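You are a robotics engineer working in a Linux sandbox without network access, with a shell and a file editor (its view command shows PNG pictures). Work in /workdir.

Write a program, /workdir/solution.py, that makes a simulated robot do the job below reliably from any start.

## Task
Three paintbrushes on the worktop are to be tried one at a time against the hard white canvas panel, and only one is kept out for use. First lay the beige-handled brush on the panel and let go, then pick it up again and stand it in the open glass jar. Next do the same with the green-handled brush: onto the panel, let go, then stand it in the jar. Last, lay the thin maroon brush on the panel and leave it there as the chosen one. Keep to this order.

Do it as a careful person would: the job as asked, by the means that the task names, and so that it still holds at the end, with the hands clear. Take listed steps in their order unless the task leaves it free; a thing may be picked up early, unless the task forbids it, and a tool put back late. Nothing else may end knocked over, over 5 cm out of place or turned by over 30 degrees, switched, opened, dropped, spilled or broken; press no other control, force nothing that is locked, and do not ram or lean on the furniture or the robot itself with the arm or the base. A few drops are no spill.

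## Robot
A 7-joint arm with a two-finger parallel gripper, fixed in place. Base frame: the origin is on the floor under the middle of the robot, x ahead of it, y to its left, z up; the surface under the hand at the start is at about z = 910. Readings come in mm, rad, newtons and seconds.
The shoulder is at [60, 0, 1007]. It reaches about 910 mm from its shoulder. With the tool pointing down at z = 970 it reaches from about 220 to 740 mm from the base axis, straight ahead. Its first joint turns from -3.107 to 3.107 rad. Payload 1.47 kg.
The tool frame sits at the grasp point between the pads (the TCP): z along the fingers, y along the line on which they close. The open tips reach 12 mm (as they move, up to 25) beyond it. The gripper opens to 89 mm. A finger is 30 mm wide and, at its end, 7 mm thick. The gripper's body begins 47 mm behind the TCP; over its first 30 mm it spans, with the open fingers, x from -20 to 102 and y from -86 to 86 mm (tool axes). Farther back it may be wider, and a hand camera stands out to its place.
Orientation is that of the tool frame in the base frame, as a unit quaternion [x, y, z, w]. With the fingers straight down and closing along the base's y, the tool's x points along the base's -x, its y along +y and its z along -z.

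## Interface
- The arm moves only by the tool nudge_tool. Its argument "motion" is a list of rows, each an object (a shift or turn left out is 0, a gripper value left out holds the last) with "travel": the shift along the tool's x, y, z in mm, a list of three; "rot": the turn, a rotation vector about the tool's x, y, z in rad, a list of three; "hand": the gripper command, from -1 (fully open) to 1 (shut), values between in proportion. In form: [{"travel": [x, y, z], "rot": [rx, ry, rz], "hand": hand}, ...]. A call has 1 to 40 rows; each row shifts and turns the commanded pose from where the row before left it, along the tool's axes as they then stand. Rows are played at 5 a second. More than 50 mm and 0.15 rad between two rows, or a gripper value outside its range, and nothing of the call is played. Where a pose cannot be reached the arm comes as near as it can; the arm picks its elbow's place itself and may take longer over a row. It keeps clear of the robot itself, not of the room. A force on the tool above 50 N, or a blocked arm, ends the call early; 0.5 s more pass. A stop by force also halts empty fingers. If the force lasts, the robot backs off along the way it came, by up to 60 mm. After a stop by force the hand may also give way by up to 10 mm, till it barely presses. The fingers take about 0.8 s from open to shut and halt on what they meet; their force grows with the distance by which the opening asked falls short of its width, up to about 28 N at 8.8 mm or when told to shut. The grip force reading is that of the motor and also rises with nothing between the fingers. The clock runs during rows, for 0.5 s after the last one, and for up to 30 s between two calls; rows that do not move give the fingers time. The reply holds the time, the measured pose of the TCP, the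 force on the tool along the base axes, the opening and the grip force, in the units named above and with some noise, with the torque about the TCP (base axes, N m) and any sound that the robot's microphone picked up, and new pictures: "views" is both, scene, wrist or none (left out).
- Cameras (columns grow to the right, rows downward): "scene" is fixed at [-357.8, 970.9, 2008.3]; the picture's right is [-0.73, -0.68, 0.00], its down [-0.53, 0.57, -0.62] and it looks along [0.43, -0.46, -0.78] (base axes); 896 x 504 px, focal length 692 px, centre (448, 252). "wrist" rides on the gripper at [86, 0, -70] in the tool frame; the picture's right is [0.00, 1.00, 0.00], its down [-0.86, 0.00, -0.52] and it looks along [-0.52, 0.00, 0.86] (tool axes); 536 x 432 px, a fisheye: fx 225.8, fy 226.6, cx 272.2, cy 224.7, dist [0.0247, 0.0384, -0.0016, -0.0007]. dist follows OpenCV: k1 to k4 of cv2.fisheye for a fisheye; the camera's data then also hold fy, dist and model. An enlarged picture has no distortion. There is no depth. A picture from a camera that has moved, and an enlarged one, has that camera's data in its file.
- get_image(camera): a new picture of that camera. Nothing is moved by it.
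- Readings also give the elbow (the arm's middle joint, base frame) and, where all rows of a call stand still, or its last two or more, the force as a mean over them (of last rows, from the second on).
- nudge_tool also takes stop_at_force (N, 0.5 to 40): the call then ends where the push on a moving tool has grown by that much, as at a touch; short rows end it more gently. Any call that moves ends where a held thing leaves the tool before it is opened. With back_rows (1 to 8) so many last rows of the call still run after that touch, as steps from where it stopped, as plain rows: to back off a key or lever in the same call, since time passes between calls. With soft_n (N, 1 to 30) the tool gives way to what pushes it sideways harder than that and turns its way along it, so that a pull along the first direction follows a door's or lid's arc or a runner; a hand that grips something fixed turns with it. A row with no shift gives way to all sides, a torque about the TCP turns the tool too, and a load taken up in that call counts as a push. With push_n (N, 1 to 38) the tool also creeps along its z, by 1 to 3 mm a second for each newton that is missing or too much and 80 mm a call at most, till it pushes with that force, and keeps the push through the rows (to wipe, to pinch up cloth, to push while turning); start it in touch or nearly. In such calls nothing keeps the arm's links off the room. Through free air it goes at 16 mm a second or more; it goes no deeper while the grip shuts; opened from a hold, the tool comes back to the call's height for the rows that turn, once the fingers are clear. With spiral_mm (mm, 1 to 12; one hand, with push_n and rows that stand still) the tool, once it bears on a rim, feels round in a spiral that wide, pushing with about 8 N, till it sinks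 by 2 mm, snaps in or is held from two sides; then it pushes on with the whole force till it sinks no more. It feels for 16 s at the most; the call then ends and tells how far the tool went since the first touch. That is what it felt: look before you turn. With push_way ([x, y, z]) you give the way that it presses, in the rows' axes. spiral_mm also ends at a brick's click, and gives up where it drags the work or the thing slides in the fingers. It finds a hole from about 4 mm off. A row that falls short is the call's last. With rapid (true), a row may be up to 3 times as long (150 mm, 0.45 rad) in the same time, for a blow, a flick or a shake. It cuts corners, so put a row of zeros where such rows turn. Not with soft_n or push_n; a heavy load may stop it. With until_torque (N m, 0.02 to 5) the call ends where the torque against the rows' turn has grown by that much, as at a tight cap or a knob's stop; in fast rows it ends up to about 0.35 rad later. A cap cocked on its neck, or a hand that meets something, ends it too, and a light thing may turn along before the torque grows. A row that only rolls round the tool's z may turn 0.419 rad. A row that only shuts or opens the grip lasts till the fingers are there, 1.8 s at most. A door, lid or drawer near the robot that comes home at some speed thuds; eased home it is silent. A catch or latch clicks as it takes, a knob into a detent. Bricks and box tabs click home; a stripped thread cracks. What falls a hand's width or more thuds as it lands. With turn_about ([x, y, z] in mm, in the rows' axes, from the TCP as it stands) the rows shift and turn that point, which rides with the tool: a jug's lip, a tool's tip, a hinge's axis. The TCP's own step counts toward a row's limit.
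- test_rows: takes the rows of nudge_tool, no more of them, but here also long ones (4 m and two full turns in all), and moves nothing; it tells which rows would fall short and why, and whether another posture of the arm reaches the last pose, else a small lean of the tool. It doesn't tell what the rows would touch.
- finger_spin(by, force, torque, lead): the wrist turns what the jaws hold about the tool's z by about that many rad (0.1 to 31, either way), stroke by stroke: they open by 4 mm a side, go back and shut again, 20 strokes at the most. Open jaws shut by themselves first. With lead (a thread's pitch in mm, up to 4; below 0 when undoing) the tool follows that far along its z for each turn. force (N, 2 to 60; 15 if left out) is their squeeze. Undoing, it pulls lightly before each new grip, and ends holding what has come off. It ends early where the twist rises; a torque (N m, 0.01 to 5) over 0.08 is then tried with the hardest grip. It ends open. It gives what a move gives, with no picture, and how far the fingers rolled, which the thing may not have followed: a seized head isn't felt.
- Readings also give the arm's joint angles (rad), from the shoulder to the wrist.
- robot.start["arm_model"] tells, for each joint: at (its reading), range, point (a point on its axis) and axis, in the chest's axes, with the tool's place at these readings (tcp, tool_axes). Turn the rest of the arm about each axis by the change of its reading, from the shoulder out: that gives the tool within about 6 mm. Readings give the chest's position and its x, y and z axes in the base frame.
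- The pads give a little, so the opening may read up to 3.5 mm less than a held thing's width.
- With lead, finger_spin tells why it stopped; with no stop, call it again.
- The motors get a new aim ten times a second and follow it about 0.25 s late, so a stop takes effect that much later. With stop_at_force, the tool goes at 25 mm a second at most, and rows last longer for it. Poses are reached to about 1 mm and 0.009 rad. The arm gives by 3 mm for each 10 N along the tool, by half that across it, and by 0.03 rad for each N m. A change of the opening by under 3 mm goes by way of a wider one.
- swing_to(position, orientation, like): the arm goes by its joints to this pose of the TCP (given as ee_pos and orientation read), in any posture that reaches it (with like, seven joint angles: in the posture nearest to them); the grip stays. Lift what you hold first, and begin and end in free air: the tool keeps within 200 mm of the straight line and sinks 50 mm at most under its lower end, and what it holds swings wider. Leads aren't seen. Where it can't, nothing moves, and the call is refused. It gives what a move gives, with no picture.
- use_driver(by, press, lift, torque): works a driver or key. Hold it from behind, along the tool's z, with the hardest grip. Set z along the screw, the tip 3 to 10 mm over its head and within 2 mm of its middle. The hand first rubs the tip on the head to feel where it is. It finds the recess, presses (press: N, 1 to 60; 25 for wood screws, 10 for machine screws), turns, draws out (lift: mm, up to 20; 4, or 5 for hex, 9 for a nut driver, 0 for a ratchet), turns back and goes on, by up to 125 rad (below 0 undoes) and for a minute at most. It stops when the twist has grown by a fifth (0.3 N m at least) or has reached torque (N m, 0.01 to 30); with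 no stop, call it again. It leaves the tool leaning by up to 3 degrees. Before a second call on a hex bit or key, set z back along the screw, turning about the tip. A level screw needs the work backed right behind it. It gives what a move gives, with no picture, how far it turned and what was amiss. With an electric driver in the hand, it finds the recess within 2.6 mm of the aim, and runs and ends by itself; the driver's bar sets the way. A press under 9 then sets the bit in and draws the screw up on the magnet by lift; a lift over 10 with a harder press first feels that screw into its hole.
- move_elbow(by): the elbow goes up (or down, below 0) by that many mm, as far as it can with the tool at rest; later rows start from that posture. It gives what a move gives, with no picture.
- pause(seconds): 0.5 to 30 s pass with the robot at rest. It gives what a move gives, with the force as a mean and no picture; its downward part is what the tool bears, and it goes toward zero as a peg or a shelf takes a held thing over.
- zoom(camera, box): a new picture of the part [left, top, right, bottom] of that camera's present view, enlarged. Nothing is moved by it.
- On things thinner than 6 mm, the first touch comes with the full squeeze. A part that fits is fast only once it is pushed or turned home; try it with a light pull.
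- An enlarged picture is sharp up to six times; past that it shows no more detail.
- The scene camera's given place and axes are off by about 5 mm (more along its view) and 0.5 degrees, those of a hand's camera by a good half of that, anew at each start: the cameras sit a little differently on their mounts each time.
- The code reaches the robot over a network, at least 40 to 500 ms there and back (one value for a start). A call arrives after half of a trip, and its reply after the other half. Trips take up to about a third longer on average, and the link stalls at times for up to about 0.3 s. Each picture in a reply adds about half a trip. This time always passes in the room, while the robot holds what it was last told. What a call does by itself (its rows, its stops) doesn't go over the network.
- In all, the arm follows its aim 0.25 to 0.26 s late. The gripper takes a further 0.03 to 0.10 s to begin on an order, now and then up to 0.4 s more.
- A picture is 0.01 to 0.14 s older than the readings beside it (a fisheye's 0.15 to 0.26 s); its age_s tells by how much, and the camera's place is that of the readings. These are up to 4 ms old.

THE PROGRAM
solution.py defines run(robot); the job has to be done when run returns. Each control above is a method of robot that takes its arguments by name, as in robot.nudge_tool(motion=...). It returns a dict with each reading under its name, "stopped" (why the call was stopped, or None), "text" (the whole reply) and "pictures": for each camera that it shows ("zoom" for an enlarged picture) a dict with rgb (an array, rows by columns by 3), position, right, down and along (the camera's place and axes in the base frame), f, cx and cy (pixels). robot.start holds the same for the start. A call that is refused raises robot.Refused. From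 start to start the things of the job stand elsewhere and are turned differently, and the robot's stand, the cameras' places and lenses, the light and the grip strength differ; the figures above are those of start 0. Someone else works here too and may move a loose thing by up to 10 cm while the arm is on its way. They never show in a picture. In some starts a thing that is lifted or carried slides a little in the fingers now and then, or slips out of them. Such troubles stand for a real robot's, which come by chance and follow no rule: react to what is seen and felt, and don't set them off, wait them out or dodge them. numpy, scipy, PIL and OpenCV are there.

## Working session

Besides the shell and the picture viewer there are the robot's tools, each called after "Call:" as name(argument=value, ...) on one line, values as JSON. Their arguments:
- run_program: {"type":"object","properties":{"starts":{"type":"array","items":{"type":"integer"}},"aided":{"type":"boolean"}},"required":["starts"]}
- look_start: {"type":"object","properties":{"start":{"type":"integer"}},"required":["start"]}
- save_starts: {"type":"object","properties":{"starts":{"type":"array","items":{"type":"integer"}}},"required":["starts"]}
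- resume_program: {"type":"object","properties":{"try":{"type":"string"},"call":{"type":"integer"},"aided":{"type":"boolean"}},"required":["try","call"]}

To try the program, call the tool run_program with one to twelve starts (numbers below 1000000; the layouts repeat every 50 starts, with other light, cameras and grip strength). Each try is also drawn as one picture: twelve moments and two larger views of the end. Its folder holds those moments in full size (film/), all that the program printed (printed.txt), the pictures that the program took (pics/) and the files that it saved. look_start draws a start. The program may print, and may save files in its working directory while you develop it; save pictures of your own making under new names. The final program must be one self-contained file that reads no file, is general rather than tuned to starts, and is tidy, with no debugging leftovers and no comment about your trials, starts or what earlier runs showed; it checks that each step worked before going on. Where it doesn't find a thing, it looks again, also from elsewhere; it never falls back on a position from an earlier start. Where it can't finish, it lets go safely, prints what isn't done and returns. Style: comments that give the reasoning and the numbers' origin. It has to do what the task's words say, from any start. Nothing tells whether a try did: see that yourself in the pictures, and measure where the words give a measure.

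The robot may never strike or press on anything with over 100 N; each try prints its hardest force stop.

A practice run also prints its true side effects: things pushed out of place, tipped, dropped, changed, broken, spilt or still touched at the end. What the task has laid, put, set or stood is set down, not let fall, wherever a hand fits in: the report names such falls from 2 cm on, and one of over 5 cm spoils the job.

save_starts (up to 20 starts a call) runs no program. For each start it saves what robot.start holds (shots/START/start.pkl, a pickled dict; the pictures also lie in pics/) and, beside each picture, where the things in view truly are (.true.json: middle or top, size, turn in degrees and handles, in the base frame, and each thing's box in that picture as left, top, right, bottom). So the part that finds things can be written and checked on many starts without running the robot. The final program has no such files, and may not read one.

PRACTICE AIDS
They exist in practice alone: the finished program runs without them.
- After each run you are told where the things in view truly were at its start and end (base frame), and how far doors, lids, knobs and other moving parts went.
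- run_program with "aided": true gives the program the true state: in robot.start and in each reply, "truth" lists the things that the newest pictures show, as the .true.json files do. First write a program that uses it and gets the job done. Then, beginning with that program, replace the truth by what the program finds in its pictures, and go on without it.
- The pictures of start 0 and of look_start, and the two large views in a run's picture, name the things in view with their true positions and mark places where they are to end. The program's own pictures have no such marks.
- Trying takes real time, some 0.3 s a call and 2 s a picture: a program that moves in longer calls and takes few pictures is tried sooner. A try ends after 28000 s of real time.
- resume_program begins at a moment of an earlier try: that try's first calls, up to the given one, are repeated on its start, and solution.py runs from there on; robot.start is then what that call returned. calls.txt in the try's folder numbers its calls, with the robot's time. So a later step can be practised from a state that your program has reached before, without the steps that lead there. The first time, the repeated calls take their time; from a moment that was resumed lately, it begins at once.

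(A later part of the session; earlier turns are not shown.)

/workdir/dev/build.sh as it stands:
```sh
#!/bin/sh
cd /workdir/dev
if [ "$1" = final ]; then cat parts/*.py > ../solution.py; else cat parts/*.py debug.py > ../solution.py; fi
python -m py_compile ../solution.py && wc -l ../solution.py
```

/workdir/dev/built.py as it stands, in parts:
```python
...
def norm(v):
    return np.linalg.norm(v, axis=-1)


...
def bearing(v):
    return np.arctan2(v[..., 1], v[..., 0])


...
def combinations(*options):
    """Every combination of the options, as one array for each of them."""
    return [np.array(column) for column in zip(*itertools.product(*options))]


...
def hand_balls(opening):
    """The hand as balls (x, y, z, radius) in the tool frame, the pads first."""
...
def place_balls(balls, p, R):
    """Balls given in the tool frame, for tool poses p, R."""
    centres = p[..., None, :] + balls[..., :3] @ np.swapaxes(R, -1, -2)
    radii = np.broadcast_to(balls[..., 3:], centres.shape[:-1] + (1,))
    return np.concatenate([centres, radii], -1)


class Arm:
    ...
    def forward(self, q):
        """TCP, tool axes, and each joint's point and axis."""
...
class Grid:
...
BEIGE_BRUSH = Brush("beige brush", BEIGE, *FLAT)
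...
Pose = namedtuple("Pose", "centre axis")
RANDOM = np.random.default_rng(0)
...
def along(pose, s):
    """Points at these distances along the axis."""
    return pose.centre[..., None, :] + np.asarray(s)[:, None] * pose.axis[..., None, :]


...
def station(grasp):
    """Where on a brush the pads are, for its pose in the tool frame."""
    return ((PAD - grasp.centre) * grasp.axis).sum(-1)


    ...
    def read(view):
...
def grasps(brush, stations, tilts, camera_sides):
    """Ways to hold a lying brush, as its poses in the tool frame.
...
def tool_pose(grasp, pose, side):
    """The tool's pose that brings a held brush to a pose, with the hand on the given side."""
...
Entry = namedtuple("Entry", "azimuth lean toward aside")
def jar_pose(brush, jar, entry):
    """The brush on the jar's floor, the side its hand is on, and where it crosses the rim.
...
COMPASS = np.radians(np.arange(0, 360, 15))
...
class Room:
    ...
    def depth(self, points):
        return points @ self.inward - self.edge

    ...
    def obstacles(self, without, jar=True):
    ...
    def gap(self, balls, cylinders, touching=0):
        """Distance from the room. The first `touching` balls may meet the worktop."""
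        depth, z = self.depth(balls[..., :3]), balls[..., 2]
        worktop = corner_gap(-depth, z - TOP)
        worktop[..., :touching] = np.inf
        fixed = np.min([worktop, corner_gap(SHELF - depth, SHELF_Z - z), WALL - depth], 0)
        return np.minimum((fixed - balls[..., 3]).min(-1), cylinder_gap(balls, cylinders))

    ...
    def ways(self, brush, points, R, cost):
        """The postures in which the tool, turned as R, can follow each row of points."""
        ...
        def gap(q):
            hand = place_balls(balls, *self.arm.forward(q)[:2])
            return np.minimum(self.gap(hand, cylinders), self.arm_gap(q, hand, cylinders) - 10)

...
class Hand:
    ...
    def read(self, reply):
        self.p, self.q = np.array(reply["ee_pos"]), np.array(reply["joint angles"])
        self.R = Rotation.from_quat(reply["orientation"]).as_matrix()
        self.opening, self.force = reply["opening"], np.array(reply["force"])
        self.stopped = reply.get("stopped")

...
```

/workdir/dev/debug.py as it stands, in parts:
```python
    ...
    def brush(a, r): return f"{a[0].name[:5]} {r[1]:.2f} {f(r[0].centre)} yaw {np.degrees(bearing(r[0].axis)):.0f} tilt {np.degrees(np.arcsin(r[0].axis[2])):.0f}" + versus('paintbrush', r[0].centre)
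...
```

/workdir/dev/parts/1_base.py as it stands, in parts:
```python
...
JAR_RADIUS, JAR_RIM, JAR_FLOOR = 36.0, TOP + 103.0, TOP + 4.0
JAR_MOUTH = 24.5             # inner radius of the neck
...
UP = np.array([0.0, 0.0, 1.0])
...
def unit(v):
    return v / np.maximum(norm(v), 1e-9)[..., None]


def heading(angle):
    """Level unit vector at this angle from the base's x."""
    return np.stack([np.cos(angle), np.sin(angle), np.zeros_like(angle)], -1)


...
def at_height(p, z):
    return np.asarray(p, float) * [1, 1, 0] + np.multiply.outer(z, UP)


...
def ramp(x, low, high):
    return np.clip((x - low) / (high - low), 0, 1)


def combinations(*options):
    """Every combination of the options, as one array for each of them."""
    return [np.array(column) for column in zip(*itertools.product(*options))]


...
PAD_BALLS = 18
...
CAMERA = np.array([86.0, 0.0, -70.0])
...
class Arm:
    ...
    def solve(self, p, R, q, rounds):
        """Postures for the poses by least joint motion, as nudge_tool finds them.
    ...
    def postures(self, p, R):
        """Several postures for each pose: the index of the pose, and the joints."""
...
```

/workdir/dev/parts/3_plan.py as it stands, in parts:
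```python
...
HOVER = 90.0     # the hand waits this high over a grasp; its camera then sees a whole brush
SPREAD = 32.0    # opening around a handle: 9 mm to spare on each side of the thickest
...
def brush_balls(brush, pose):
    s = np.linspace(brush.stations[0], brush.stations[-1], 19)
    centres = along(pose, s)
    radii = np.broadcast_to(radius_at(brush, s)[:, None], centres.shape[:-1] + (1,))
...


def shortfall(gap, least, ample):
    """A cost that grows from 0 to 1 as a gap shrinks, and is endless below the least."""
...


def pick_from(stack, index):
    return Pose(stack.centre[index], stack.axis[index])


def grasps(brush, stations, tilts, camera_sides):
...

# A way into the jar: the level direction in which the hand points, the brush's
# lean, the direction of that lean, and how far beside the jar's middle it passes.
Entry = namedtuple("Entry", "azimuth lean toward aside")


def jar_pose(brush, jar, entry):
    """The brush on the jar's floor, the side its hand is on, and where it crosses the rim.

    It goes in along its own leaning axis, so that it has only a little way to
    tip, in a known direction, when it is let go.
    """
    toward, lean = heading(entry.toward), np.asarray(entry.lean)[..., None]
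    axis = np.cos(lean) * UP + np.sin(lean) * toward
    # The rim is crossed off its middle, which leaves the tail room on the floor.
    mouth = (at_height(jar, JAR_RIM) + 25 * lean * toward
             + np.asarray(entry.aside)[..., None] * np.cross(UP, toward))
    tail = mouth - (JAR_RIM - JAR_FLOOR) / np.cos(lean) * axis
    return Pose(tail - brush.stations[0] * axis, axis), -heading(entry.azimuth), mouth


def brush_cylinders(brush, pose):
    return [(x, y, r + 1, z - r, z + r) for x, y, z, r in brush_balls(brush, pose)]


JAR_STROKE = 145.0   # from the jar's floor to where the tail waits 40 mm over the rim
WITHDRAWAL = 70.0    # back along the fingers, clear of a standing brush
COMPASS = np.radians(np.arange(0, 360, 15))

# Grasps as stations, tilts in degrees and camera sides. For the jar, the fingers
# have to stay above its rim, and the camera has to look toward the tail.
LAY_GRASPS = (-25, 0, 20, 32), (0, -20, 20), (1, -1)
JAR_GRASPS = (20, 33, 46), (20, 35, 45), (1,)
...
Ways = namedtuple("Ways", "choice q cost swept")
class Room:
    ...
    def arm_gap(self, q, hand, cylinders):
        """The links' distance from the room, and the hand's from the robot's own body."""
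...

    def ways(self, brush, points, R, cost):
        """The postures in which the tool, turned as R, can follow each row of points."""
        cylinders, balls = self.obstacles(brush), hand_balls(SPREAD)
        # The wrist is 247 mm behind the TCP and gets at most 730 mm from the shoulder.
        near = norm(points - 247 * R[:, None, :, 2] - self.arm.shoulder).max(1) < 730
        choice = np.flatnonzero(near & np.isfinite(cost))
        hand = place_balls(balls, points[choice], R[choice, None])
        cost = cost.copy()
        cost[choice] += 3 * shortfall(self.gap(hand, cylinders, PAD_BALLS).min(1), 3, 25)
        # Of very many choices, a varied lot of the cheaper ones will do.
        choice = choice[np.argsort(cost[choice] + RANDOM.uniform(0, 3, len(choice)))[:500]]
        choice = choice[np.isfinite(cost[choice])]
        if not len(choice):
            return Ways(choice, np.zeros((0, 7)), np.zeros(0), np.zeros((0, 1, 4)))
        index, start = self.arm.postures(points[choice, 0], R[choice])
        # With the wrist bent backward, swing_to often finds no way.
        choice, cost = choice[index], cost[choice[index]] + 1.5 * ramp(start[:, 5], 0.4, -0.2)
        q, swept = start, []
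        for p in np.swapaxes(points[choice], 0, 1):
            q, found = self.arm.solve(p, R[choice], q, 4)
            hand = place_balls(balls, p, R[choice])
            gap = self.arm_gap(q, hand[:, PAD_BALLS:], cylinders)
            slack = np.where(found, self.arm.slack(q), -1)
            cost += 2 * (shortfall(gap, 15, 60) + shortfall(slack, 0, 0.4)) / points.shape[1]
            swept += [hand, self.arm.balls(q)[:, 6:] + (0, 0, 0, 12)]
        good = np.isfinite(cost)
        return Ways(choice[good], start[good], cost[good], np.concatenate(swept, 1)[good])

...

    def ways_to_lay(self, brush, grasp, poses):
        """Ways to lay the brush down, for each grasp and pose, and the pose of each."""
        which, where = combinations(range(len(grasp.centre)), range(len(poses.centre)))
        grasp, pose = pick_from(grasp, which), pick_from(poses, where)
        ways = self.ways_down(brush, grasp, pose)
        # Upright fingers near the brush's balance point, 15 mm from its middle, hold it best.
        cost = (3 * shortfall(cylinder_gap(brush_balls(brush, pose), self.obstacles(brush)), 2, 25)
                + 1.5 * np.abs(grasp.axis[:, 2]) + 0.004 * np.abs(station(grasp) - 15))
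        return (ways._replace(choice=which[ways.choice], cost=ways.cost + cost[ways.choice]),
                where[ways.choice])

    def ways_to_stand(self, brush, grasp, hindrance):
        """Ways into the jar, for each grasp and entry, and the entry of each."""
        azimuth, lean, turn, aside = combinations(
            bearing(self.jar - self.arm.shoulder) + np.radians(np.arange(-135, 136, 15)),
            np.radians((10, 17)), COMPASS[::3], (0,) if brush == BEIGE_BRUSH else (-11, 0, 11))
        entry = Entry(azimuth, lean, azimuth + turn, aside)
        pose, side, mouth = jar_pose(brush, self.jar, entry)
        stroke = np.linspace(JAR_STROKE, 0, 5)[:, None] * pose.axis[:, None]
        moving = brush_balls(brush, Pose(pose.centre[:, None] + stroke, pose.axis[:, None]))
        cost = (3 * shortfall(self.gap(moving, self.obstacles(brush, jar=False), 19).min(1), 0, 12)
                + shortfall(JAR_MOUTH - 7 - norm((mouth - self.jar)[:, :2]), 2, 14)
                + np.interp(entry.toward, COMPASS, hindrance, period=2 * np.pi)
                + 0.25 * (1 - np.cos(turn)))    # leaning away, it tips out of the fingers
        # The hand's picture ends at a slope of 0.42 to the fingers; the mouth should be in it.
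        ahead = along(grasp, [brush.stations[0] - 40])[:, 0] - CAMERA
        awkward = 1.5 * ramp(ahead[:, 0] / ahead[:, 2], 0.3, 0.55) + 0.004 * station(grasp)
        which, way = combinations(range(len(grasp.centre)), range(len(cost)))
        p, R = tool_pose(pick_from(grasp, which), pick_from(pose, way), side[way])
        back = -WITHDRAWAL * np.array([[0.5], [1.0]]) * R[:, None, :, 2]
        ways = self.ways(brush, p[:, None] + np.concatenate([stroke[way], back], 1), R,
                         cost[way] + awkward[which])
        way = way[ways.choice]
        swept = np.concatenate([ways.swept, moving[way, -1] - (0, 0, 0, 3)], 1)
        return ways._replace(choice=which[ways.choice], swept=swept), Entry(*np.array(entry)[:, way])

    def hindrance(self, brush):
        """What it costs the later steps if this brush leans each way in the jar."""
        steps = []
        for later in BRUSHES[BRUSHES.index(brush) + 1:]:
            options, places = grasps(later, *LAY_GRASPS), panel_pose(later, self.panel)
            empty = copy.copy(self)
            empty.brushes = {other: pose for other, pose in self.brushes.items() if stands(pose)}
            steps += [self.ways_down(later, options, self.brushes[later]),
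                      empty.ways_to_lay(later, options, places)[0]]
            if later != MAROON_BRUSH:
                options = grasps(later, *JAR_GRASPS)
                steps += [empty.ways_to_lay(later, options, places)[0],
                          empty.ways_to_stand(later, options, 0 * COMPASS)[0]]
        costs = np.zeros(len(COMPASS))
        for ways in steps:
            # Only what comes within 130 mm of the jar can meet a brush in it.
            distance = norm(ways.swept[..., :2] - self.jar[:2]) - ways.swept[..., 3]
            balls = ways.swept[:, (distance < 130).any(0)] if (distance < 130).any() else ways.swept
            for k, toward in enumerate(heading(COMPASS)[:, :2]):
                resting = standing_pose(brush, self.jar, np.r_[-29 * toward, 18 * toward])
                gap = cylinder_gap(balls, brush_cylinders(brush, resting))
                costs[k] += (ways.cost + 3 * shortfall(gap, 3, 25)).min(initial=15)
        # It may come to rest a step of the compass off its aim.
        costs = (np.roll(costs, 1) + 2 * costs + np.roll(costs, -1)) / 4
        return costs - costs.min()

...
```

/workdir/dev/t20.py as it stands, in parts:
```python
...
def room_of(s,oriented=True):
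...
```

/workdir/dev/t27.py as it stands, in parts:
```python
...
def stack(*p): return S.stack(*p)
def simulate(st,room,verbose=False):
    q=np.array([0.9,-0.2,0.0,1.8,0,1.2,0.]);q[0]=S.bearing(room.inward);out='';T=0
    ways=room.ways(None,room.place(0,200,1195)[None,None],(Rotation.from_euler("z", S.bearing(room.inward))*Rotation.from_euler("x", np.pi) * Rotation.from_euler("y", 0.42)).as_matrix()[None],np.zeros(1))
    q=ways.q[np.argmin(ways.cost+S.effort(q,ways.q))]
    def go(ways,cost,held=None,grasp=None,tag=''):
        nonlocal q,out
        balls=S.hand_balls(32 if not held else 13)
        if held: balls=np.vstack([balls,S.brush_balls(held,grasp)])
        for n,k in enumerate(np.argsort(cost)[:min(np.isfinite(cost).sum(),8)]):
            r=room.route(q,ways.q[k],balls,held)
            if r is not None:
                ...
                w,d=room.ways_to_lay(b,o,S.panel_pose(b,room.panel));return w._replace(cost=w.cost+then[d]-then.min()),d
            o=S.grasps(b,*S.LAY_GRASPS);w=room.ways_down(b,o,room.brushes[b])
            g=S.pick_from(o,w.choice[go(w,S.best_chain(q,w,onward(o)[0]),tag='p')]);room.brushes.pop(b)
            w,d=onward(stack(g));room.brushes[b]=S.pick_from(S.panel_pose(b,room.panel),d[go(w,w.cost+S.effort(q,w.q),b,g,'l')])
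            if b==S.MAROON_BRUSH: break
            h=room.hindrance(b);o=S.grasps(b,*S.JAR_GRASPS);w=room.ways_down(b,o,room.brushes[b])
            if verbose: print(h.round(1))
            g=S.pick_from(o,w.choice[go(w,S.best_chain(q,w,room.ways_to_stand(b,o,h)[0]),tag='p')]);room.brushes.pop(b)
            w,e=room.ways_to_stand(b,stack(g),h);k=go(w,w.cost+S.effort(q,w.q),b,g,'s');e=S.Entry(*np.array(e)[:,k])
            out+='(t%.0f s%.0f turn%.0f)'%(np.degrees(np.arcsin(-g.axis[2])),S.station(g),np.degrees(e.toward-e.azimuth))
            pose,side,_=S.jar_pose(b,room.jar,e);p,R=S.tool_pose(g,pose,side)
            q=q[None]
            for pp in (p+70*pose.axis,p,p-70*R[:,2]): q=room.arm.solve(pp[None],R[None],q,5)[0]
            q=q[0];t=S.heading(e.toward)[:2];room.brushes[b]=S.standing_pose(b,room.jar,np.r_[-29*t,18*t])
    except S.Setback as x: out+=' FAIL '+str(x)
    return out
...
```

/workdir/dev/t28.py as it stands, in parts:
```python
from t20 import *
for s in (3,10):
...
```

```bash
cd /workdir/dev && export OMP_NUM_THREADS=1 && cat lib.py && ./build.sh && python t28.py; python t29.py 7
```

```text
import sys,glob,pickle,types,time,numpy as np,cv2
sys.path.insert(0,'/workdir/dev')
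from mont import mont
from scipy.spatial.transform import Rotation
src=''.join(open(f).read() for f in sorted(glob.glob('/workdir/dev/parts/*.py')))
open('/workdir/dev/built.py','w').write(src)
import built as S
def mkview(arm,tag,st,pic,corr=None):
    cam='scene' if 'scene' in tag else 'wrist'
    p=np.array(st['ee_pos']);R=Rotation.from_quat(st['orientation']).as_matrix()
    b=S.hand_balls(st['opening'])
    if cam=='wrist': balls=S.place_balls(b[:-3],p,R)
    else: balls=np.vstack([S.place_balls(b,p,R),arm.balls(np.array([st['joint angles']]))[0]])
    v=S.View(cam,pic,np.zeros(6) if corr is None else corr[cam],balls);v.tag=tag
    return v
def survey(path):
    D=pickle.load(open(path,'rb'))
    arm=S.Arm({'arm_model':D['model'],'chest position':[0,0,1007]})
    V=[mkview(arm,t,st,p) for t,st,p,tr in D['views']]
    T=[]
    for t,st,p,tr in D['views']:
        for x in tr or []:
            if not any(x['name']==y['name'] and x.get('centre')==y.get('centre') for y in T): T.append(x)
    return D,arm,V,T
1647 ../solution.py
3 Pose(centre=array([546., 473., 914.]), axis=array([-0.75470958,  0.65605903,  0.        ])) [array([ 712.,  450.,   54.,  910., 1110.]), array([ 712.,  450.,   82., 1075., 1110.]), array([660., 576.,  32., 910., 963.]), array([549., 613.,  32., 910., 963.])]
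1 -35 [-44. -43. -34. -24. -14.  -5.   7.] [762. 755. 747. 740. 734. 732. 728.] [9.0, 9.0, 9.0, 9.0, 9.0, 9.0, 9.0]
1 -20 [-38. -28. -14.  -4.   5.  11.  22.] [750. 745. 739. 734. 731. 729. 727.] [9.0, 9.0, 9.0, 9.0, 9.0, 9.0, 9.0]
1 0 [-19. -10.  -7.   2.  13.  20.  28.] [737. 734. 730. 728. 727. 726. 726.] [9.0, 9.0, 9.0, 9.0, 9.0, 9.0, 9.0]
1 20 [-10.  -7.   3.  17.  28.  28.  26.] [723. 722. 722. 722. 723. 724. 726.] [9.0, 9.0, 9.0, 9.0, 9.0, 9.0, 9.0]
1 35 [-1.  9. 25. 26. 24. 21. 18.] [712. 713. 715. 717. 720. 722. 725.] [9.0, 1.6, 0.0, 0.3, 9.0, 9.0, 9.0]
-1 -35 [-44. -43. -34. -24. -14.  -5.   7.] [762. 755. 747. 740. 734. 732. 728.] [9.0, 9.0, 9.0, 9.0, 9.0, 9.0, 9.0]
-1 -20 [-38. -28. -14.   3.  18.  27.  28.] [750. 745. 739. 734. 731. 729. 727.] [9.0, 9.0, 9.0, 9.0, 9.0, 9.0, 9.0]
-1 0 [-19.  -9.   4.  21.  28.  28.  28.] [737. 734. 730. 728. 727. 726. 726.] [9.0, 9.0, 9.0, 9.0, 9.0, 9.0, 9.0]
-1 20 [-5.  7. 24. 28. 28. 28. 26.] [723. 722. 722. 722. 723. 724. 726.] [9.0, 9.0, 9.0, 9.0, 9.0, 9.0, 9.0]
-1 35 [13. 21. 21. 21. 21. 21. 18.] [712. 713. 715. 717. 720. 722. 725.] [0.9, 0.1, 0.1, 0.4, 9.0, 9.0, 9.0]
10 Pose(centre=array([443., 602., 914.]), axis=array([-0.68199836,  0.7313537 ,  0.        ])) [array([487., 641.,  32., 910., 963.]), array([598., 604.,  32., 910., 963.]), array([ 428.,  697.,   28.,  910., 1030.]), array([ 444.,  720.,   28.,  910., 1030.]), array([ 422.,  689.,   21., 1030., 1136.]), array([ 435.,  707.,   21., 1030., 1136.]), array([ 447.,  725.,   21., 1030., 1136.]), array([ 460.,  743.,   21., 1030., 1136.])]
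1 -35 [-30. -15.  -1. -14. -14. -14. -10.] [727. 727. 727. 727. 729. 730. 731.] [9.0, 9.0, 9.0, 9.0, 9.0, 9.0, 9.0]
1 -20 [-14.  -1.  -9. -11. -11.  -9.  -6.] [737. 738. 740. 743. 746. 748. 751.] [9.0, 9.0, 9.0, 9.0, 9.0, 9.0, 9.0]
1 0 [ -5.   5. -12. -12. -12.  -7. -20.] [748. 751. 756. 761. 766. 769. 775.] [9.0, 9.0, 9.0, 9.0, 9.0, 9.0, 9.0]
1 20 [ 16.   0. -11. -12. -26. -32. -32.] [760. 765. 772. 780. 787. 791. 798.] [9.0, 9.0, 9.0, 9.0, 9.0, 9.0, 9.0]
1 35 [  3. -12. -26. -31. -32. -35. -39.] [769. 776. 785. 795. 803. 808. 816.] [9.0, 9.0, 9.0, 9.0, 9.0, 9.0, 9.0]
-1 -35 [-30. -15.  -1. -14. -14. -14. -10.] [727. 727. 727. 727. 729. 730. 731.] [9.0, 9.0, 9.0, 9.0, 9.0, 9.0, 9.0]
-1 -20 [  3.   9.  -9. -11. -11.  -9.  -6.] [737. 738. 740. 743. 746. 748. 751.] [9.0, 9.0, 9.0, 9.0, 9.0, 9.0, 9.0]
-1 0 [ 23.   5. -12. -12. -12.  -7. -20.] [748. 751. 756. 761. 766. 769. 775.] [9.0, 9.0, 9.0, 9.0, 9.0, 9.0, 9.0]
-1 20 [ 18.   0. -11. -12. -26. -32. -32.] [760. 765. 772. 780. 787. 791. 798.] [9.0, 9.0, 9.0, 9.0, 9.0, 9.0, 9.0]
-1 35 [  3. -12. -26. -31. -32. -35. -39.] [769. 776. 785. 795. 803. 808. 816.] [9.0, 9.0, 9.0, 9.0, 9.0, 9.0, 9.0]
[459. 739. 910.] 573.1139238614838 [array([ 357.,  627.,   28.,  910., 1030.]), array([ 373.,  650.,   28.,  910., 1030.]), array([ 351.,  619.,   21., 1030., 1136.]), array([ 364.,  637.,   21., 1030., 1136.]), array([ 376.,  655.,   21., 1030., 1136.]), array([ 389.,  673.,   21., 1030., 1136.]), array([529., 593.,  32., 910., 963.])]
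outward 61.63779635551609 inward 45.0
1 0 20 
1 0 33 30/225:5.0
1 0 46 30/225:3.8
1 20 20 30/225:4.2
1 20 33 30/225:3.3 45/135:4.9
1 20 46 30/225:2.9 45/135:4.6
1 35 20 30/225:2.2
1 35 33 30/225:1.6 45/180:2.7
1 35 46 30/225:1.5 45/135:3.9 45/180:1.5
1 45 20 
1 45 33 
1 45 46 
-1 0 20 
-1 0 33 30/225:3.3 45/135:3.7 45/225:4.1
-1 0 46 30/225:2.3 45/135:3.8 45/180:3.0
-1 20 20 30/225:3.2 45/135:3.2
-1 20 33 30/225:1.9 45/135:3.3
-1 20 46 30/225:1.4 45/135:3.1
-1 35 20 30/225:2.2
-1 35 33 30/225:1.6 45/180:1.4
-1 35 46 30/225:1.3 45/135:3.7 45/180:1.2
-1 45 20 
-1 45 33 
-1 45 46 
```

```bash
cd /workdir && ls shots runs; ls shots/10 shots/10/pics
```

```text
runs:
002_start1
003_start0
004_start1
005_start0
005_start10
005_start14
005_start16
005_start17
005_start18
005_start19
005_start2
005_start4
005_start6
005_start7
005_start8
006_start0
006_start51
006_start53
006_start55
006_start61
006_start62
006_start63
006_start65
006_start7
006_start9
007_start0
008_start1
008_start10
008_start2
008_start4
008_start6
008_start7
009_start1
009_start10
009_start2
009_start4
009_start6
009_start7
010_start1

shots:
0
1
10
11
12
13
14
15
16
17
18
19
2
3
4
5
6
7
8
9
shots/10:
pics
start.pkl

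shots/10/pics:
000_scene.json
000_scene.png
000_scene.true.json
000_wrist.json
000_wrist.png
000_wrist.true.json
```

View /workdir/shots/10/pics/000_scene.png

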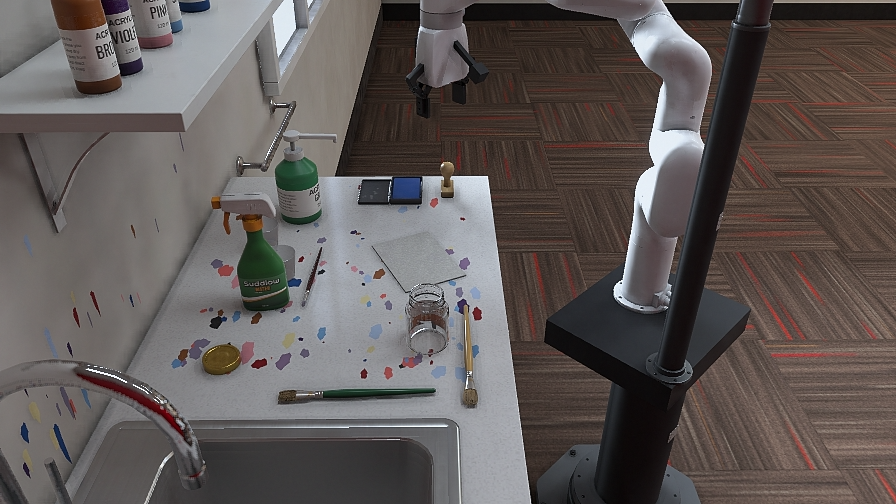

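View /workdir/shots/7/pics/000_scene.png

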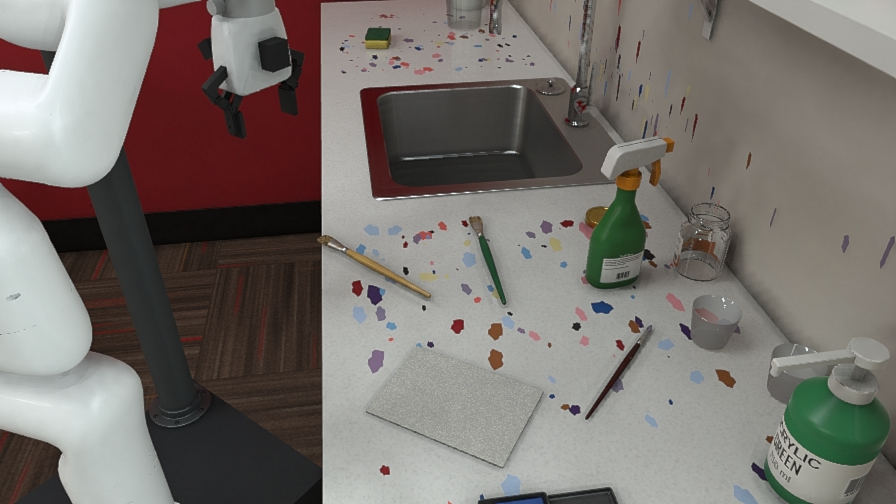

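```bash
cd /workdir/dev && export OMP_NUM_THREADS=1 && cat > t30.py <<'E'
from t20 import *
for s in range(20):
    st,room=room_of(s)
    f=lambda c:'(%4.0f,%3.0f r%3.0f)'%(c@room.along,room.depth(c),S.norm((c-room.arm.shoulder)[:2]))
    out='%2d in%4.0f e%3.0f sh%4.0f'%(s,np.degrees(S.bearing(room.inward)),room.edge,room.arm.shoulder@room.along)
    out+=' jar'+(f(room.jar) if room.jar is not None else '-')+' pan'+(f(room.panel.centre) if room.panel else '-')
    for b,p in room.brushes.items(): out+=' '+b.name[0]+f(p.centre)+'%4.0f'%((np.degrees(S.bearing(p.axis)-S.bearing(room.inward))+180)%360-180)
    print(out)
E
python t30.py
```

```text
 0 in  45 e290 sh -42 jar( 155,316 r597) pan(   9,149 r400) m( -32,363 r610) 129 b( 282,121 r491)  85 g( 327,201 r582)  81
 1 in  45 e330 sh -42 jar( 346,352 r748) pan( -59,141 r429) m( -67,323 r611)-121 b( 177, 45 r398) 116 g( 159,219 r545) 113
 2 in  45 e326 sh -42 jar( 387,289 r716) pan( -11,115 r400) m(  28,303 r590)  98 b( 296, 31 r462)  94 g( 334,160 r582) 118
 3 in  45 e322 sh -42 jar( 385,327 r742) pan(   4,209 r491) m( -52,399 r678)  94 b( 269,148 r529)  98 g( 270,242 r608)  90
 4 in   0 e274 sh   0 jar( 143,280 r514) pan(  40,108 r324) m(  30,334 r549)  15 b( 339, 49 r429)  83 g( 368,166 r529)  90
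 5 in  45 e378 sh -42 jar( 402,327 r798) pan(   2, 82 r420) m(   0,292 r629)  85 b( 270, 24 r476)  90 g( 256,178 r594) -35
 6 in  45 e366 sh -42 jar( 312,331 r744) pan(  24,112 r441) m(  70,275 r609)  90 b( 188,129 r508)   5 g( 349,202 r655)  71
 7 in  45 e274 sh -42 jar( 198,573 r840) pan( -17,164 r397) m(   5,380 r614)  46 b( 273, 81 r444) 131 g( 270,261 r583)  90
 8 in  47 e270 sh -44 jar( 323,295 r640) pan(  53,129 r371) m(  -3,289 r520)-121 b( 376,134 r555)  79 g( 303,218 r566)  88
 9 in  45 e322 sh -42 jar( 325,196 r601) pan( -59, 64 r344) m(  23,227 r511)  58 b( 199, 26 r390)  95 g( 220,119 r477)  90
10 in  45 e378 sh -42 jar( 303,139 r587) pan(  59,162 r508) m( 112,361 r714)  88 b( 334, 72 r554)  90 g( 429,245 r748)   2
11 in  45 e374 sh -42 jar( 315,350 r770) pan( -34,127 r458) m( -86,325 r658)  59 b( 298,115 r562)  82 g( 188,166 r548)  90
12 in  45 e274 sh -42 jar( 377,367 r731) pan( -25,140 r372) m( -47,350 r581)  96 b( 285, 80 r452)  93 g( 295,191 r540)  98
13 in  45 e358 sh -42 jar( 360,346 r774) pan( -46, 99 r415) m(  98,360 r690)  83 b( 231, 85 r485) 118 g( 270,271 r665)  90
14 in  44 e326 sh -42 jar( 111,333 r634) pan( -91,111 r397) m( -51,275 r558) 123 b( 134, 85 r408)  92 g( 234,133 r499)  89
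15 in  46 e314 sh -43 jar( 425,392 r813) pan( -52,206 r479) m(  -9,375 r648) 100 b( 281,110 r501) 111 g( 194,265 r587) 102
16 in -45 e378 sh  42 jar( 372,359 r769) pan( -45,106 r450) m(  21,286 r622) 153 b( 278, 68 r467)  85 g( 242,154 r528)  87
17 in  45 e326 sh -43 jar( 338,364 r751) pan( -33,120 r404) m( -45,325 r609)  75 b( 270,163 r545)  90 g( 295,246 r628) 113
18 in  45 e322 sh -43 jar(  50,264 r552) pan( -10, 82 r364) m( -39,294 r573)  -2 b( 215, 39 r409)  98 g( 289,161 r551) 109
19 in  45 e326 sh -43 jar( 264,325 r682) pan( -64,159 r443) m( -95,366 r652)   5 b( 220,144 r502)  90 g( 173,235 r562)  94
```

```bash
cd /workdir/dev && export OMP_NUM_THREADS=1 && cat > t31.py <<'E'
# which constraint binds for each entry in a layout
from t20 import *
st,room=room_of(int(sys.argv[1]));b=S.BEIGE_BRUSH
out=S.bearing(room.jar-room.arm.shoulder)
stroke=float(sys.argv[2]);opening=float(sys.argv[3])
for side,t,s in ((1,20,33),(1,20,46),(1,28,46),(1,35,33),(1,35,46),(1,10,46),(-1,10,40),(-1,20,40)):
    o=S.grasps(b,(s,),(t,),(side,))
    az,lean,turn=S.combinations(out+np.radians(np.arange(-90,91,5)),np.radians((7,10,17)),S.COMPASS[::2])
    e=S.Entry(az,lean,az+turn,0*az);pose,sd,mouth=S.jar_pose(b,room.jar,e)
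    p,R=S.tool_pose(o,pose,sd);pts=p[:,None]+np.linspace(stroke,0,5)[:,None]*pose.axis[:,None]
    reach=S.norm(pts-247*R[:,None,:,2]-room.arm.shoulder).max(1)
    hand=S.place_balls(S.hand_balls(opening),pts,R[:,None]);g=room.gap(hand,room.obstacles(b),18).min(1)
    ok=(reach<730)&(g>3)
    S.SPREAD=opening
    w=room.ways(b,pts[ok],R[ok],np.zeros(ok.sum()));S.SPREAD=32.
    idx=np.flatnonzero(ok)[w.choice];d={}
    for k,c in zip(idx,w.cost):
        key=round(np.degrees(turn[k]))
        if c<d.get(key,(99,))[0]: d[key]=(c,np.degrees(az[k]-out),np.degrees(lean[k]),g[k])
    print(side,t,s,'n',ok.sum(),len(set(idx)),' '.join('%d:%.1f(a%.0f l%.0f g%.0f)'%(k,*v) for k,v in sorted(d.items())))
E
python t31.py 7 145 32; echo; python t31.py 7 118 20
```

```text
1 20 33 n 23 21 120:1.9(a50 l7 g8) 150:2.1(a45 l7 g7) 180:1.6(a40 l7 g9) 210:1.3(a35 l17 g11) 240:1.3(a35 l10 g11)
1 20 46 n 33 26 120:2.1(a50 l10 g7) 150:1.3(a45 l7 g11) 180:0.6(a45 l7 g17) 210:0.6(a40 l7 g15) 240:1.7(a30 l17 g8)
1 28 46 n 32 25 120:2.2(a60 l17 g8) 150:1.1(a45 l17 g12) 180:0.5(a45 l10 g19) 210:0.3(a35 l17 g19) 240:1.5(a25 l17 g9)
1 35 33 n 17 14 120:1.6(a60 l17 g10) 150:0.7(a50 l17 g16) 180:1.2(a40 l17 g11) 210:0.3(a35 l17 g18) 240:2.3(a25 l17 g7)
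1 35 46 n 17 11 120:3.0(a55 l17 g5) 150:0.4(a55 l17 g24) 180:0.2(a45 l17 g22) 210:0.2(a35 l17 g21)
1 10 46 n 38 32 120:2.2(a50 l7 g9) 150:2.2(a45 l7 g7) 180:1.5(a40 l7 g10) 210:0.6(a35 l17 g16) 240:1.3(a35 l10 g11) 270:3.0(a35 l7 g3)
-1 10 40 n 45 32 120:2.2(a50 l7 g9) 150:1.4(a50 l7 g18) 180:1.1(a45 l7 g16) 210:0.7(a40 l10 g16) 240:1.2(a40 l7 g12) 270:2.8(a35 l7 g4)
-1 20 40 n 40 31 120:1.8(a50 l7 g9) 150:0.9(a50 l10 g18) 180:0.7(a45 l7 g16) 210:0.4(a35 l17 g17) 240:1.2(a35 l10 g11)

1 20 33 n 39 31 90:1.9(a50 l7 g8) 120:1.3(a50 l7 g11) 150:1.6(a40 l7 g9) 180:1.6(a40 l7 g9) 210:1.0(a35 l10 g12) 240:0.7(a30 l17 g15) 270:2.4(a30 l10 g5)
1 20 46 n 46 35 120:0.8(a55 l10 g18) 150:0.6(a45 l7 g16) 180:0.6(a45 l7 g17) 210:0.3(a40 l7 g18) 240:0.5(a35 l10 g16)
1 28 46 n 41 34 120:1.1(a60 l17 g14) 150:0.2(a50 l10 g22) 180:0.1(a45 l10 g24) 210:0.1(a40 l10 g22) 240:0.6(a30 l17 g15)
1 35 33 n 33 24 120:1.0(a60 l17 g13) 150:0.6(a45 l17 g15) 180:0.7(a40 l10 g15) 210:0.1(a35 l17 g21) 240:1.3(a25 l17 g10)
1 35 46 n 29 24 120:0.8(a60 l17 g14) 150:0.1(a50 l17 g23) 180:0.1(a40 l17 g21) 210:0.0(a35 l17 g25) 240:0.8(a25 l17 g14)
1 10 46 n 56 43 90:2.1(a50 l7 g8) 120:2.0(a45 l7 g7) 150:1.6(a40 l7 g9) 180:1.0(a35 l17 g12) 210:0.3(a35 l17 g19) 240:0.7(a30 l17 g14) 270:1.7(a35 l7 g9) 300:2.6(a35 l7 g5)
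-1 10 40 n 67 44 90:2.0(a50 l7 g8) 120:1.4(a50 l7 g14) 150:0.9(a45 l7 g16) 180:0.6(a40 l10 g16) 210:0.5(a40 l10 g20) 240:0.6(a40 l7 g17) 270:1.8(a35 l7 g8) 300:2.6(a35 l7 g5)
-1 20 40 n 59 42 120:0.9(a55 l10 g18) 150:0.5(a50 l7 g23) 180:0.3(a45 l7 g22) 210:0.1(a35 l17 g22) 240:0.6(a30 l17 g15) 270:2.2(a30 l10 g6)
```

```bash
cd /workdir/dev && export OMP_NUM_THREADS=1 && python t31.py 7 15 26
```

```text
1 20 33 n 73 60 0:2.8(a45 l7 g4) 60:1.8(a50 l7 g8) 90:1.2(a55 l7 g16) 120:1.7(a50 l7 g11) 150:2.0(a40 l7 g7) 180:1.6(a40 l7 g9) 210:1.3(a35 l10 g11) 240:0.8(a40 l7 g15) 270:0.8(a40 l7 g14) 300:1.2(a40 l10 g12) 330:2.7(a40 l7 g4)
1 20 46 n 81 66 60:2.1(a50 l7 g7) 90:1.5(a55 l7 g15) 120:1.2(a50 l7 g13) 150:1.1(a45 l7 g13) 180:0.9(a40 l7 g13) 210:0.6(a40 l7 g17) 240:0.4(a30 l17 g17) 270:0.6(a40 l7 g15) 300:1.2(a40 l7 g11) 330:2.6(a40 l7 g4)
1 28 46 n 71 61 90:1.8(a55 l10 g8) 120:0.5(a55 l10 g17) 150:0.3(a50 l7 g19) 180:0.2(a45 l7 g19) 210:0.1(a40 l10 g21) 240:0.2(a40 l10 g19) 270:0.8(a35 l10 g14) 300:2.4(a20 l17 g5)
1 35 33 n 59 49 90:2.5(a60 l17 g5) 120:0.3(a60 l17 g20) 150:0.3(a50 l10 g18) 180:0.2(a45 l10 g20) 210:0.2(a35 l17 g20) 240:0.2(a35 l17 g19) 270:1.0(a25 l17 g13)
1 35 46 n 58 50 120:0.3(a60 l17 g19) 150:0.3(a50 l10 g18) 180:0.1(a45 l10 g21) 210:0.0(a35 l17 g23) 240:0.1(a30 l17 g20) 270:1.2(a25 l17 g12) 300:3.5(a5 l17 g3)
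1 10 46 n 88 70 0:2.5(a45 l7 g5) 30:1.9(a50 l7 g8) 60:2.0(a50 l7 g9) 90:2.2(a50 l7 g10) 120:2.1(a45 l7 g8) 150:2.0(a40 l7 g7) 180:1.3(a40 l7 g11) 210:0.4(a35 l17 g17) 240:0.4(a35 l17 g17) 270:0.9(a40 l7 g15) 300:1.4(a40 l7 g11) 330:1.2(a45 l7 g12)
-1 10 40 n 104 76 0:2.4(a45 l7 g5) 30:1.9(a50 l7 g9) 60:1.9(a50 l7 g10) 90:2.1(a50 l7 g10) 120:2.0(a50 l7 g15) 150:1.4(a45 l7 g14) 180:0.9(a40 l10 g14) 210:0.5(a40 l10 g19) 240:0.4(a35 l17 g18) 270:1.0(a40 l7 g14) 300:1.4(a40 l7 g10) 330:1.3(a45 l7 g12)
-1 20 40 n 95 68 0:3.2(a45 l7 g4) 60:2.0(a50 l7 g7) 90:1.2(a55 l7 g15) 120:1.3(a50 l7 g14) 150:1.1(a45 l7 g13) 180:0.6(a40 l17 g17) 210:0.2(a35 l17 g20) 240:0.6(a35 l17 g18) 270:0.7(a40 l7 g15) 300:1.3(a40 l7 g11) 330:2.7(a40 l7 g4)
```

```bash
cd /workdir/dev && export OMP_NUM_THREADS=1 && cp -r parts parts_v1 && python - <<'E'
import re
p='parts/3_plan.py';s=open(p).read()
def rep(a,b):
    global s
    assert s.count(a)==1,(s.count(a),a)
    s=s.replace(a,b)
rep('''def pick_from(stack, index):
    return Pose(stack.centre[index], stack.axis[index])
''','''def pick_from(stack, index):
    """The same index into each field of a Pose, an Entry or Ways."""
    return type(stack)(*(field[index] for field in stack))
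''')
a=s.index('# A way into the jar: the level');b=s.index('def brush_cylinders')
s=s[:a]+'''# A way into the jar: the level direction in which the hand points, the brush's
# lean, the direction of that lean, how far beside the jar's middle it passes,
# and how far it bows toward the hand at first.
Entry = namedtuple("Entry", "azimuth lean toward aside bow")
JAR_STROKE = 145.0   # from the jar's floor to where the tail waits 40 mm over the rim


def jar_pose(brush, jar, entry, height):
    """The brush with its tail this far from the jar's floor, and the side its hand is on.

    It goes in leaning, so that it has only a little way to tip, in a known
    direction, when it is let go. The bow keeps the arm low and within reach.
    """
    _, lean, _, aside, bow = (np.asarray(field)[..., None] for field in entry)
    toward, side = heading(entry.toward), -heading(entry.azimuth)
    height, slant = np.asarray(height)[..., None], UP + lean * toward
    # The rim is crossed off its middle, which leaves the tail room on the floor.
    mouth = at_height(jar, JAR_RIM) + 25 * lean * toward + aside * np.cross(UP, toward)
    tail = mouth - (JAR_RIM - JAR_FLOOR) * slant + height * unit(slant)
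    axis = unit(slant + bow * height / JAR_STROKE * side)
    return Pose(tail - brush.stations[0] * axis, axis), side


def off_middle(jar, pose):
    """How far from the jar's middle a brush's axis crosses the level of the rim."""
    crossing = pose.centre + (JAR_RIM - pose.centre[..., 2:]) / pose.axis[..., 2:] * pose.axis
    return norm((crossing - jar)[..., :2])


'''+s[b:]
rep('''JAR_STROKE = 145.0   # from the jar's floor to where the tail waits 40 mm over the rim
WITHDRAWAL''','WITHDRAWAL')
rep('LAY_GRASPS = (-25, 0, 20, 32), (0, -20, 20), (1, -1)','LAY_GRASPS = (-50, -25, 0, 20, 32), (0, -20, 20, -35, 35), (1, -1)')
a=s.index('    def ways(self');b=s.index('    def ways_to_lay')
s=s[:a]+'''    def ways(self, brush, p, R, cost):
        """The postures in which the tool can follow each row of poses."""
        cylinders, balls = self.obstacles(brush), hand_balls(SPREAD)
        # The wrist is 247 mm behind the TCP and gets at most 730 mm from the shoulder.
        cost = np.where(norm(p - 247 * R[..., 2] - self.arm.shoulder).max(1) < 730, cost, np.inf)
        choice = some_cheap(cost, 3000)
        gap = self.gap(place_balls(balls, p[choice], R[choice]), cylinders, PAD_BALLS).min(1)
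        cost = cost[choice] + 3 * shortfall(gap, 3, 25)
        lot = some_cheap(cost, 500)
        if not len(lot):
            return Ways(lot, np.zeros((0, 7)), np.zeros(0), np.zeros((0, 1, 4)))
        index, start = self.arm.postures(p[choice[lot], 0], R[choice[lot], 0])
        # With the wrist bent backward, swing_to often finds no way.
        choice, cost = choice[lot[index]], cost[lot[index]] + 1.5 * ramp(start[:, 5], 0.4, -0.2)
        q, swept = start, []
        for k in range(p.shape[1]):
            q, found = self.arm.solve(p[choice, k], R[choice, k], q, 4)
            hand = place_balls(balls, p[choice, k], R[choice, k])
            gap = self.arm_gap(q, hand[:, PAD_BALLS:], cylinders)
            slack = np.where(found, self.arm.slack(q), -1)
            cost += 2 * (shortfall(gap, 15, 60) + shortfall(slack, 0, 0.4)) / p.shape[1]
            swept += [hand, self.arm.balls(q)[:, 6:] + (0, 0, 0, 12)]
        return pick_from(Ways(choice, start, cost, np.concatenate(swept, 1)), np.isfinite(cost))

    def ways_down(self, brush, grasp, pose):
        """Ways to come straight down to lying poses, with or for the brush."""
        # At long reach the hand starts rolled toward the shoulder, by up to 0.2 rad.
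        out = (pose.centre - self.arm.shoulder) * (1, 1, 0)
        bow = 0.2 * ramp(norm(out), 620, 700)[..., None] * unit(out)
        p, R = zip(*[tool_pose(grasp, pose._replace(centre=pose.centre + height * UP), UP - share * bow)
                     for height, share in ((HOVER, 1), (58, 0.5), (25, 0), (0, 0))])
        return self.ways(brush, np.stack(p, 1), np.stack(R, 1), np.zeros(len(p[0])))

'''+s[b:]
rep('''def pick_from(''','''def some_cheap(cost, count):
    """Of very many choices, a varied lot of the cheaper ones will do."""
    order = np.argsort(cost + RANDOM.uniform(0, 3, len(cost)))[:count]
    return order[np.isfinite(cost[order])]


def pick_from(''')
a=s.index('    def ways_to_stand');b=s.index('    def hindrance')
s=s[:a]+'''    def ways_to_stand(self, brush, grasp, hindrance):
        """Ways into the jar, for each grasp and entry, and the entry of each."""
        outward = bearing(self.jar - self.arm.shoulder)
        azimuth, lean, turn, aside, bow = combinations(
            outward + np.radians(np.arange(-135, 136, 7.5)), (0.17, 0.3), COMPASS[::2],
            (0,) if brush == BEIGE_BRUSH else (-11, 0, 11), (0, 0.35))
        entry = Entry(azimuth, lean, azimuth + turn, aside, bow)
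        heights = np.linspace(JAR_STROKE, 0, 5)[:, None]
        pose, side = jar_pose(brush, self.jar, entry, heights)
        moving = brush_balls(brush, pose)
        cost = (3 * shortfall(self.gap(moving, self.obstacles(brush, jar=False), 19).min(0), 0, 12)
                + shortfall(JAR_MOUTH - 7 - off_middle(self.jar, pose)[2:].max(0), 2, 14)
                + np.interp(entry.toward, COMPASS, hindrance, period=2 * np.pi) + bow
                + 0.25 * (1 - np.cos(turn)))    # leaning away, it tips out of the fingers
        # The hand's picture ends at a slope of 0.42 to the fingers; the mouth should be in it.
        ahead = along(grasp, [brush.stations[0] - 40])[:, 0] - CAMERA
        awkward = 1.5 * ramp(ahead[:, 0] / ahead[:, 2], 0.3, 0.55) + 0.004 * station(grasp)
        which, way = combinations(range(len(grasp.centre)), some_cheap(cost, len(cost)))
        p, R = tool_pose(pick_from(grasp, which), pick_from(pose, np.s_[:, way]), side[way])
        p = np.vstack([p, [p[-1] - share * WITHDRAWAL * R[-1, :, :, 2] for share in (0.5, 1)]])
        R = np.vstack([R, R[[-1, -1]]])
        ways = self.ways(brush, p.swapaxes(0, 1), R.swapaxes(0, 1), cost[way] + awkward[which])
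        way = way[ways.choice]
        swept = np.concatenate([ways.swept, moving[-1, way] - (0, 0, 0, 3)], 1)
        return ways._replace(choice=which[ways.choice], swept=swept), pick_from(entry, way)

'''+s[b:]
open(p,'w').write(s)
p='parts/1_base.py';s=open(p).read()
rep('''    return [np.array(column) for column in zip(*itertools.product(*options))]''','''    return [column.ravel() for column in np.meshgrid(*options, indexing="ij")]''')
open(p,'w').write(s)
p='t27.py';s=open(p).read()
rep('''Rotation.from_euler("y", 0.42)).as_matrix()[None]''','''Rotation.from_euler("y", 0.42)).as_matrix()[None,None]''')
rep('''e=S.Entry(*np.array(e)[:,k])''','''e=S.pick_from(e,k)''')
rep('''turn%.0f)'%(np.degrees(np.arcsin(-g.axis[2])),S.station(g),np.degrees(e.toward-e.azimuth))''','''turn%.0f%s)'%(np.degrees(np.arcsin(-g.axis[2])),S.station(g),np.degrees(e.toward-e.azimuth),' bow' if e.bow else '')''')
rep('''pose,side,_=S.jar_pose(b,room.jar,e);''','''pose,side=S.jar_pose(b,room.jar,e,0.);''')
open(p,'w').write(s)
E
python t27.py 3 7 10 0
```

```text
 3  | p0.0 l0.0 p0.0 s0.2+(t35 s24 turn30) | p0.0 l0.2 p0.0 s4.0+(t35 s24 turn270) | p0.0+ l0.1  26s
 7  | p0.0 l0.0 p0.0 s4.7++(t20 s8 turn60 bow) | p0.0+++++ l0.0 p0.0 s5.2++(t45 s27 turn210 bow) | p0.0+ l0.1  23s
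10  | p0.1+ l0.7+ p0.0+ s0.3+(t45 s27 turn300) | p0.0+ l0.8++ p0.0 s3.8+(t45 s40 turn60) | FAIL p n0  28s
 0  | p0.0 l0.0 p0.0 s0.1+(t45 s14 turn0) | p0.0+ l0.0+ p0.0+ s3.9(t45 s40 turn300) | p0.0++ l0.1++  28s
```

```bash
cd /workdir/dev && export OMP_NUM_THREADS=1 && cat > t28.py <<'E'
from t20 import *
for s in (10,):
    st,room=room_of(s);b=S.MAROON_BRUSH;pose=room.brushes[b]
    stations=(-80,-70,-60,-50,-40,-25,0);tilts=(-35,-28,-20,-10,0)
    old=room.ways
    def spy(brush,p,R,cost):
        global P,RR
        P,RR=p,R;return old(brush,p,R,cost)
    room.ways=spy
    for side in (1,-1):
        for t in tilts:
            o=S.grasps(b,stations,(t,),(side,));w=room.ways_down(b,o,pose)
            g=room.gap(S.place_balls(S.hand_balls(32),P,RR),room.obstacles(b),18).min(1)
            print(side,t,g.round(),S.norm(P-247*RR[...,2]-room.arm.shoulder).max(1).round(),[round(float(w.cost[w.choice==k].min(initial=9)),1) for k in range(len(stations))])
    o=S.grasps(b,(-50,),(-20,),(-1,));w=room.ways_down(b,o,pose)
    i,q=room.arm.postures(P[:,0],RR[:,0]);print(q.round(2))
    for k in range(4):
        q,f=room.arm.solve(P[i,k],RR[i,k],q,8);print(k,f,room.arm.slack(q).round(2),q[:,3].round(2),room.arm_gap(q,S.place_balls(S.hand_balls(32),P[i,k],RR[i,k])[:,18:],room.obstacles(b)).round())
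    print(room.arm.low,room.arm.high)
    Q=np.tile([0,0.5,0,0,0,1,0.],(8,1));Q[:,3]=np.arange(8)*0.1
    _,_,Pp,_=room.arm.forward(Q);print(S.norm(Pp[:,5]-room.arm.shoulder).round(1))
    tcp,R,Pp,A=room.arm.forward(Q[:1]);print(Pp.round(),A.round(2),tcp,(Pp[0]-tcp[0])@R[0])
E
python t28.py
```

```text
1 -35 [-37. -30. -23. -15.  -7.  -1. -14.] [710. 710. 709. 709. 709. 709. 710.] [9.0, 9.0, 9.0, 9.0, 9.0, 9.0, 9.0]
1 -28 [-23. -15.  -7.   1.   5.  -4. -12.] [713. 713. 713. 713. 713. 714. 716.] [9.0, 9.0, 9.0, 9.0, 9.0, 9.0, 9.0]
1 -20 [ -9.  -4.   2.   8.   2.  -9. -11.] [716. 717. 717. 718. 719. 720. 723.] [9.0, 9.0, 9.0, 9.0, 9.0, 9.0, 9.0]
1 -10 [ -0.   6.  10.   1.  -6. -11. -11.] [722. 723. 724. 725. 727. 729. 734.] [9.0, 2.8, 9.0, 9.0, 9.0, 9.0, 9.0]
1 0 [ -4.   3.   9.   5.  -4. -12. -12.] [726. 727. 729. 731. 733. 736. 741.] [9.0, 9.0, 9.0, 9.0, 9.0, 9.0, 9.0]
-1 -35 [-37. -30. -23. -15.  -7.  -1. -14.] [710. 710. 709. 709. 709. 709. 710.] [9.0, 9.0, 9.0, 9.0, 9.0, 9.0, 9.0]
-1 -28 [-23. -15.  -7.   1.   5.  -4. -12.] [713. 713. 713. 713. 713. 714. 716.] [9.0, 9.0, 9.0, 9.0, 9.0, 9.0, 9.0]
-1 -20 [ -4.   5.  14.   9.   2.  -9. -11.] [716. 717. 717. 718. 719. 720. 723.] [9.0, 9.0, 9.0, 9.0, 9.0, 9.0, 9.0]
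-1 -10 [ 16.  19.  10.   1.  -6. -11. -11.] [722. 723. 724. 725. 727. 729. 734.] [1.2, 0.8, 9.0, 9.0, 9.0, 9.0, 9.0]
-1 0 [ 19.  23.  14.   5.  -4. -12. -12.] [726. 727. 729. 731. 733. 736. 741.] [9.0, 9.0, 9.0, 9.0, 9.0, 9.0, 9.0]
[[ 0.4   0.78  0.82  1.04 -0.26  1.23 -1.32]
 [ 0.81  0.66  0.06  1.04  0.31  1.24 -1.58]
 [ 1.15  0.72 -0.57  1.01  0.74  1.35 -1.74]
 [-2.89 -1.03 -1.78  1.01 -0.78  1.37 -1.13]]
0 [ True  True  True  True] [0.82 0.82 0.79 0.04] [1.04 1.04 1.01 1.01] [71. 71. 71. 71.]
1 [ True  True  True  True] [0.67 0.67 0.64 0.14] [0.89 0.89 0.86 0.86] [43. 43. 43. 43.]
2 [ True  True  True  True] [0.42 0.42 0.38 0.3 ] [0.64 0.64 0.6  0.6 ] [19. 19. 19. 19.]
3 [ True  True  True  True] [0.55 0.55 0.52 0.23] [0.77 0.77 0.74 0.74] [12. 12. 12.  2.]
[-3.05433 -2.02458 -3.05433 -0.05236 -3.05433 -1.65806 -3.05433] [3.05433 2.05949 3.05433 3.15905 3.05433 3.10669 3.05433]
[636.  641.6 645.6 648.  648.8 648.  645.6 641.6]
[[[  60.    0. 1007.]
  [  60.    0. 1007.]
  [ 200.   -0. 1264.]
  [ 246.   -0. 1239.]
  [ 343.    0. 1577.]
  [ 343.    0. 1577.]
  [ 434.   -0. 1659.]]] [[[ 0.    0.    1.  ]
  [ 0.    1.    0.  ]
  [ 0.48 -0.    0.88]
  [ 0.    1.   -0.  ]
  [ 0.48  0.    0.88]
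  [ 0.    1.   -0.  ]
  [ 1.   -0.    0.07]]] [[ 5.83395830e+02 -1.56552826e-02  1.67003690e+03]] [[-6.24296830e+02  3.73110011e-03 -5.69231064e+02]
 [-6.24296830e+02  3.73110011e-03 -5.69231064e+02]
 [-3.77732434e+02  3.52256943e-02 -4.10882400e+02]
 [-4.06095824e+02  4.84442873e-02 -3.66694076e+02]
 [-7.61030371e+01 -3.08475509e-03 -2.46805710e+02]
 [-7.61030371e+01 -3.08475509e-03 -2.46805710e+02]
 [-1.49800000e-02  6.10019588e-14 -1.49800000e+02]]
```

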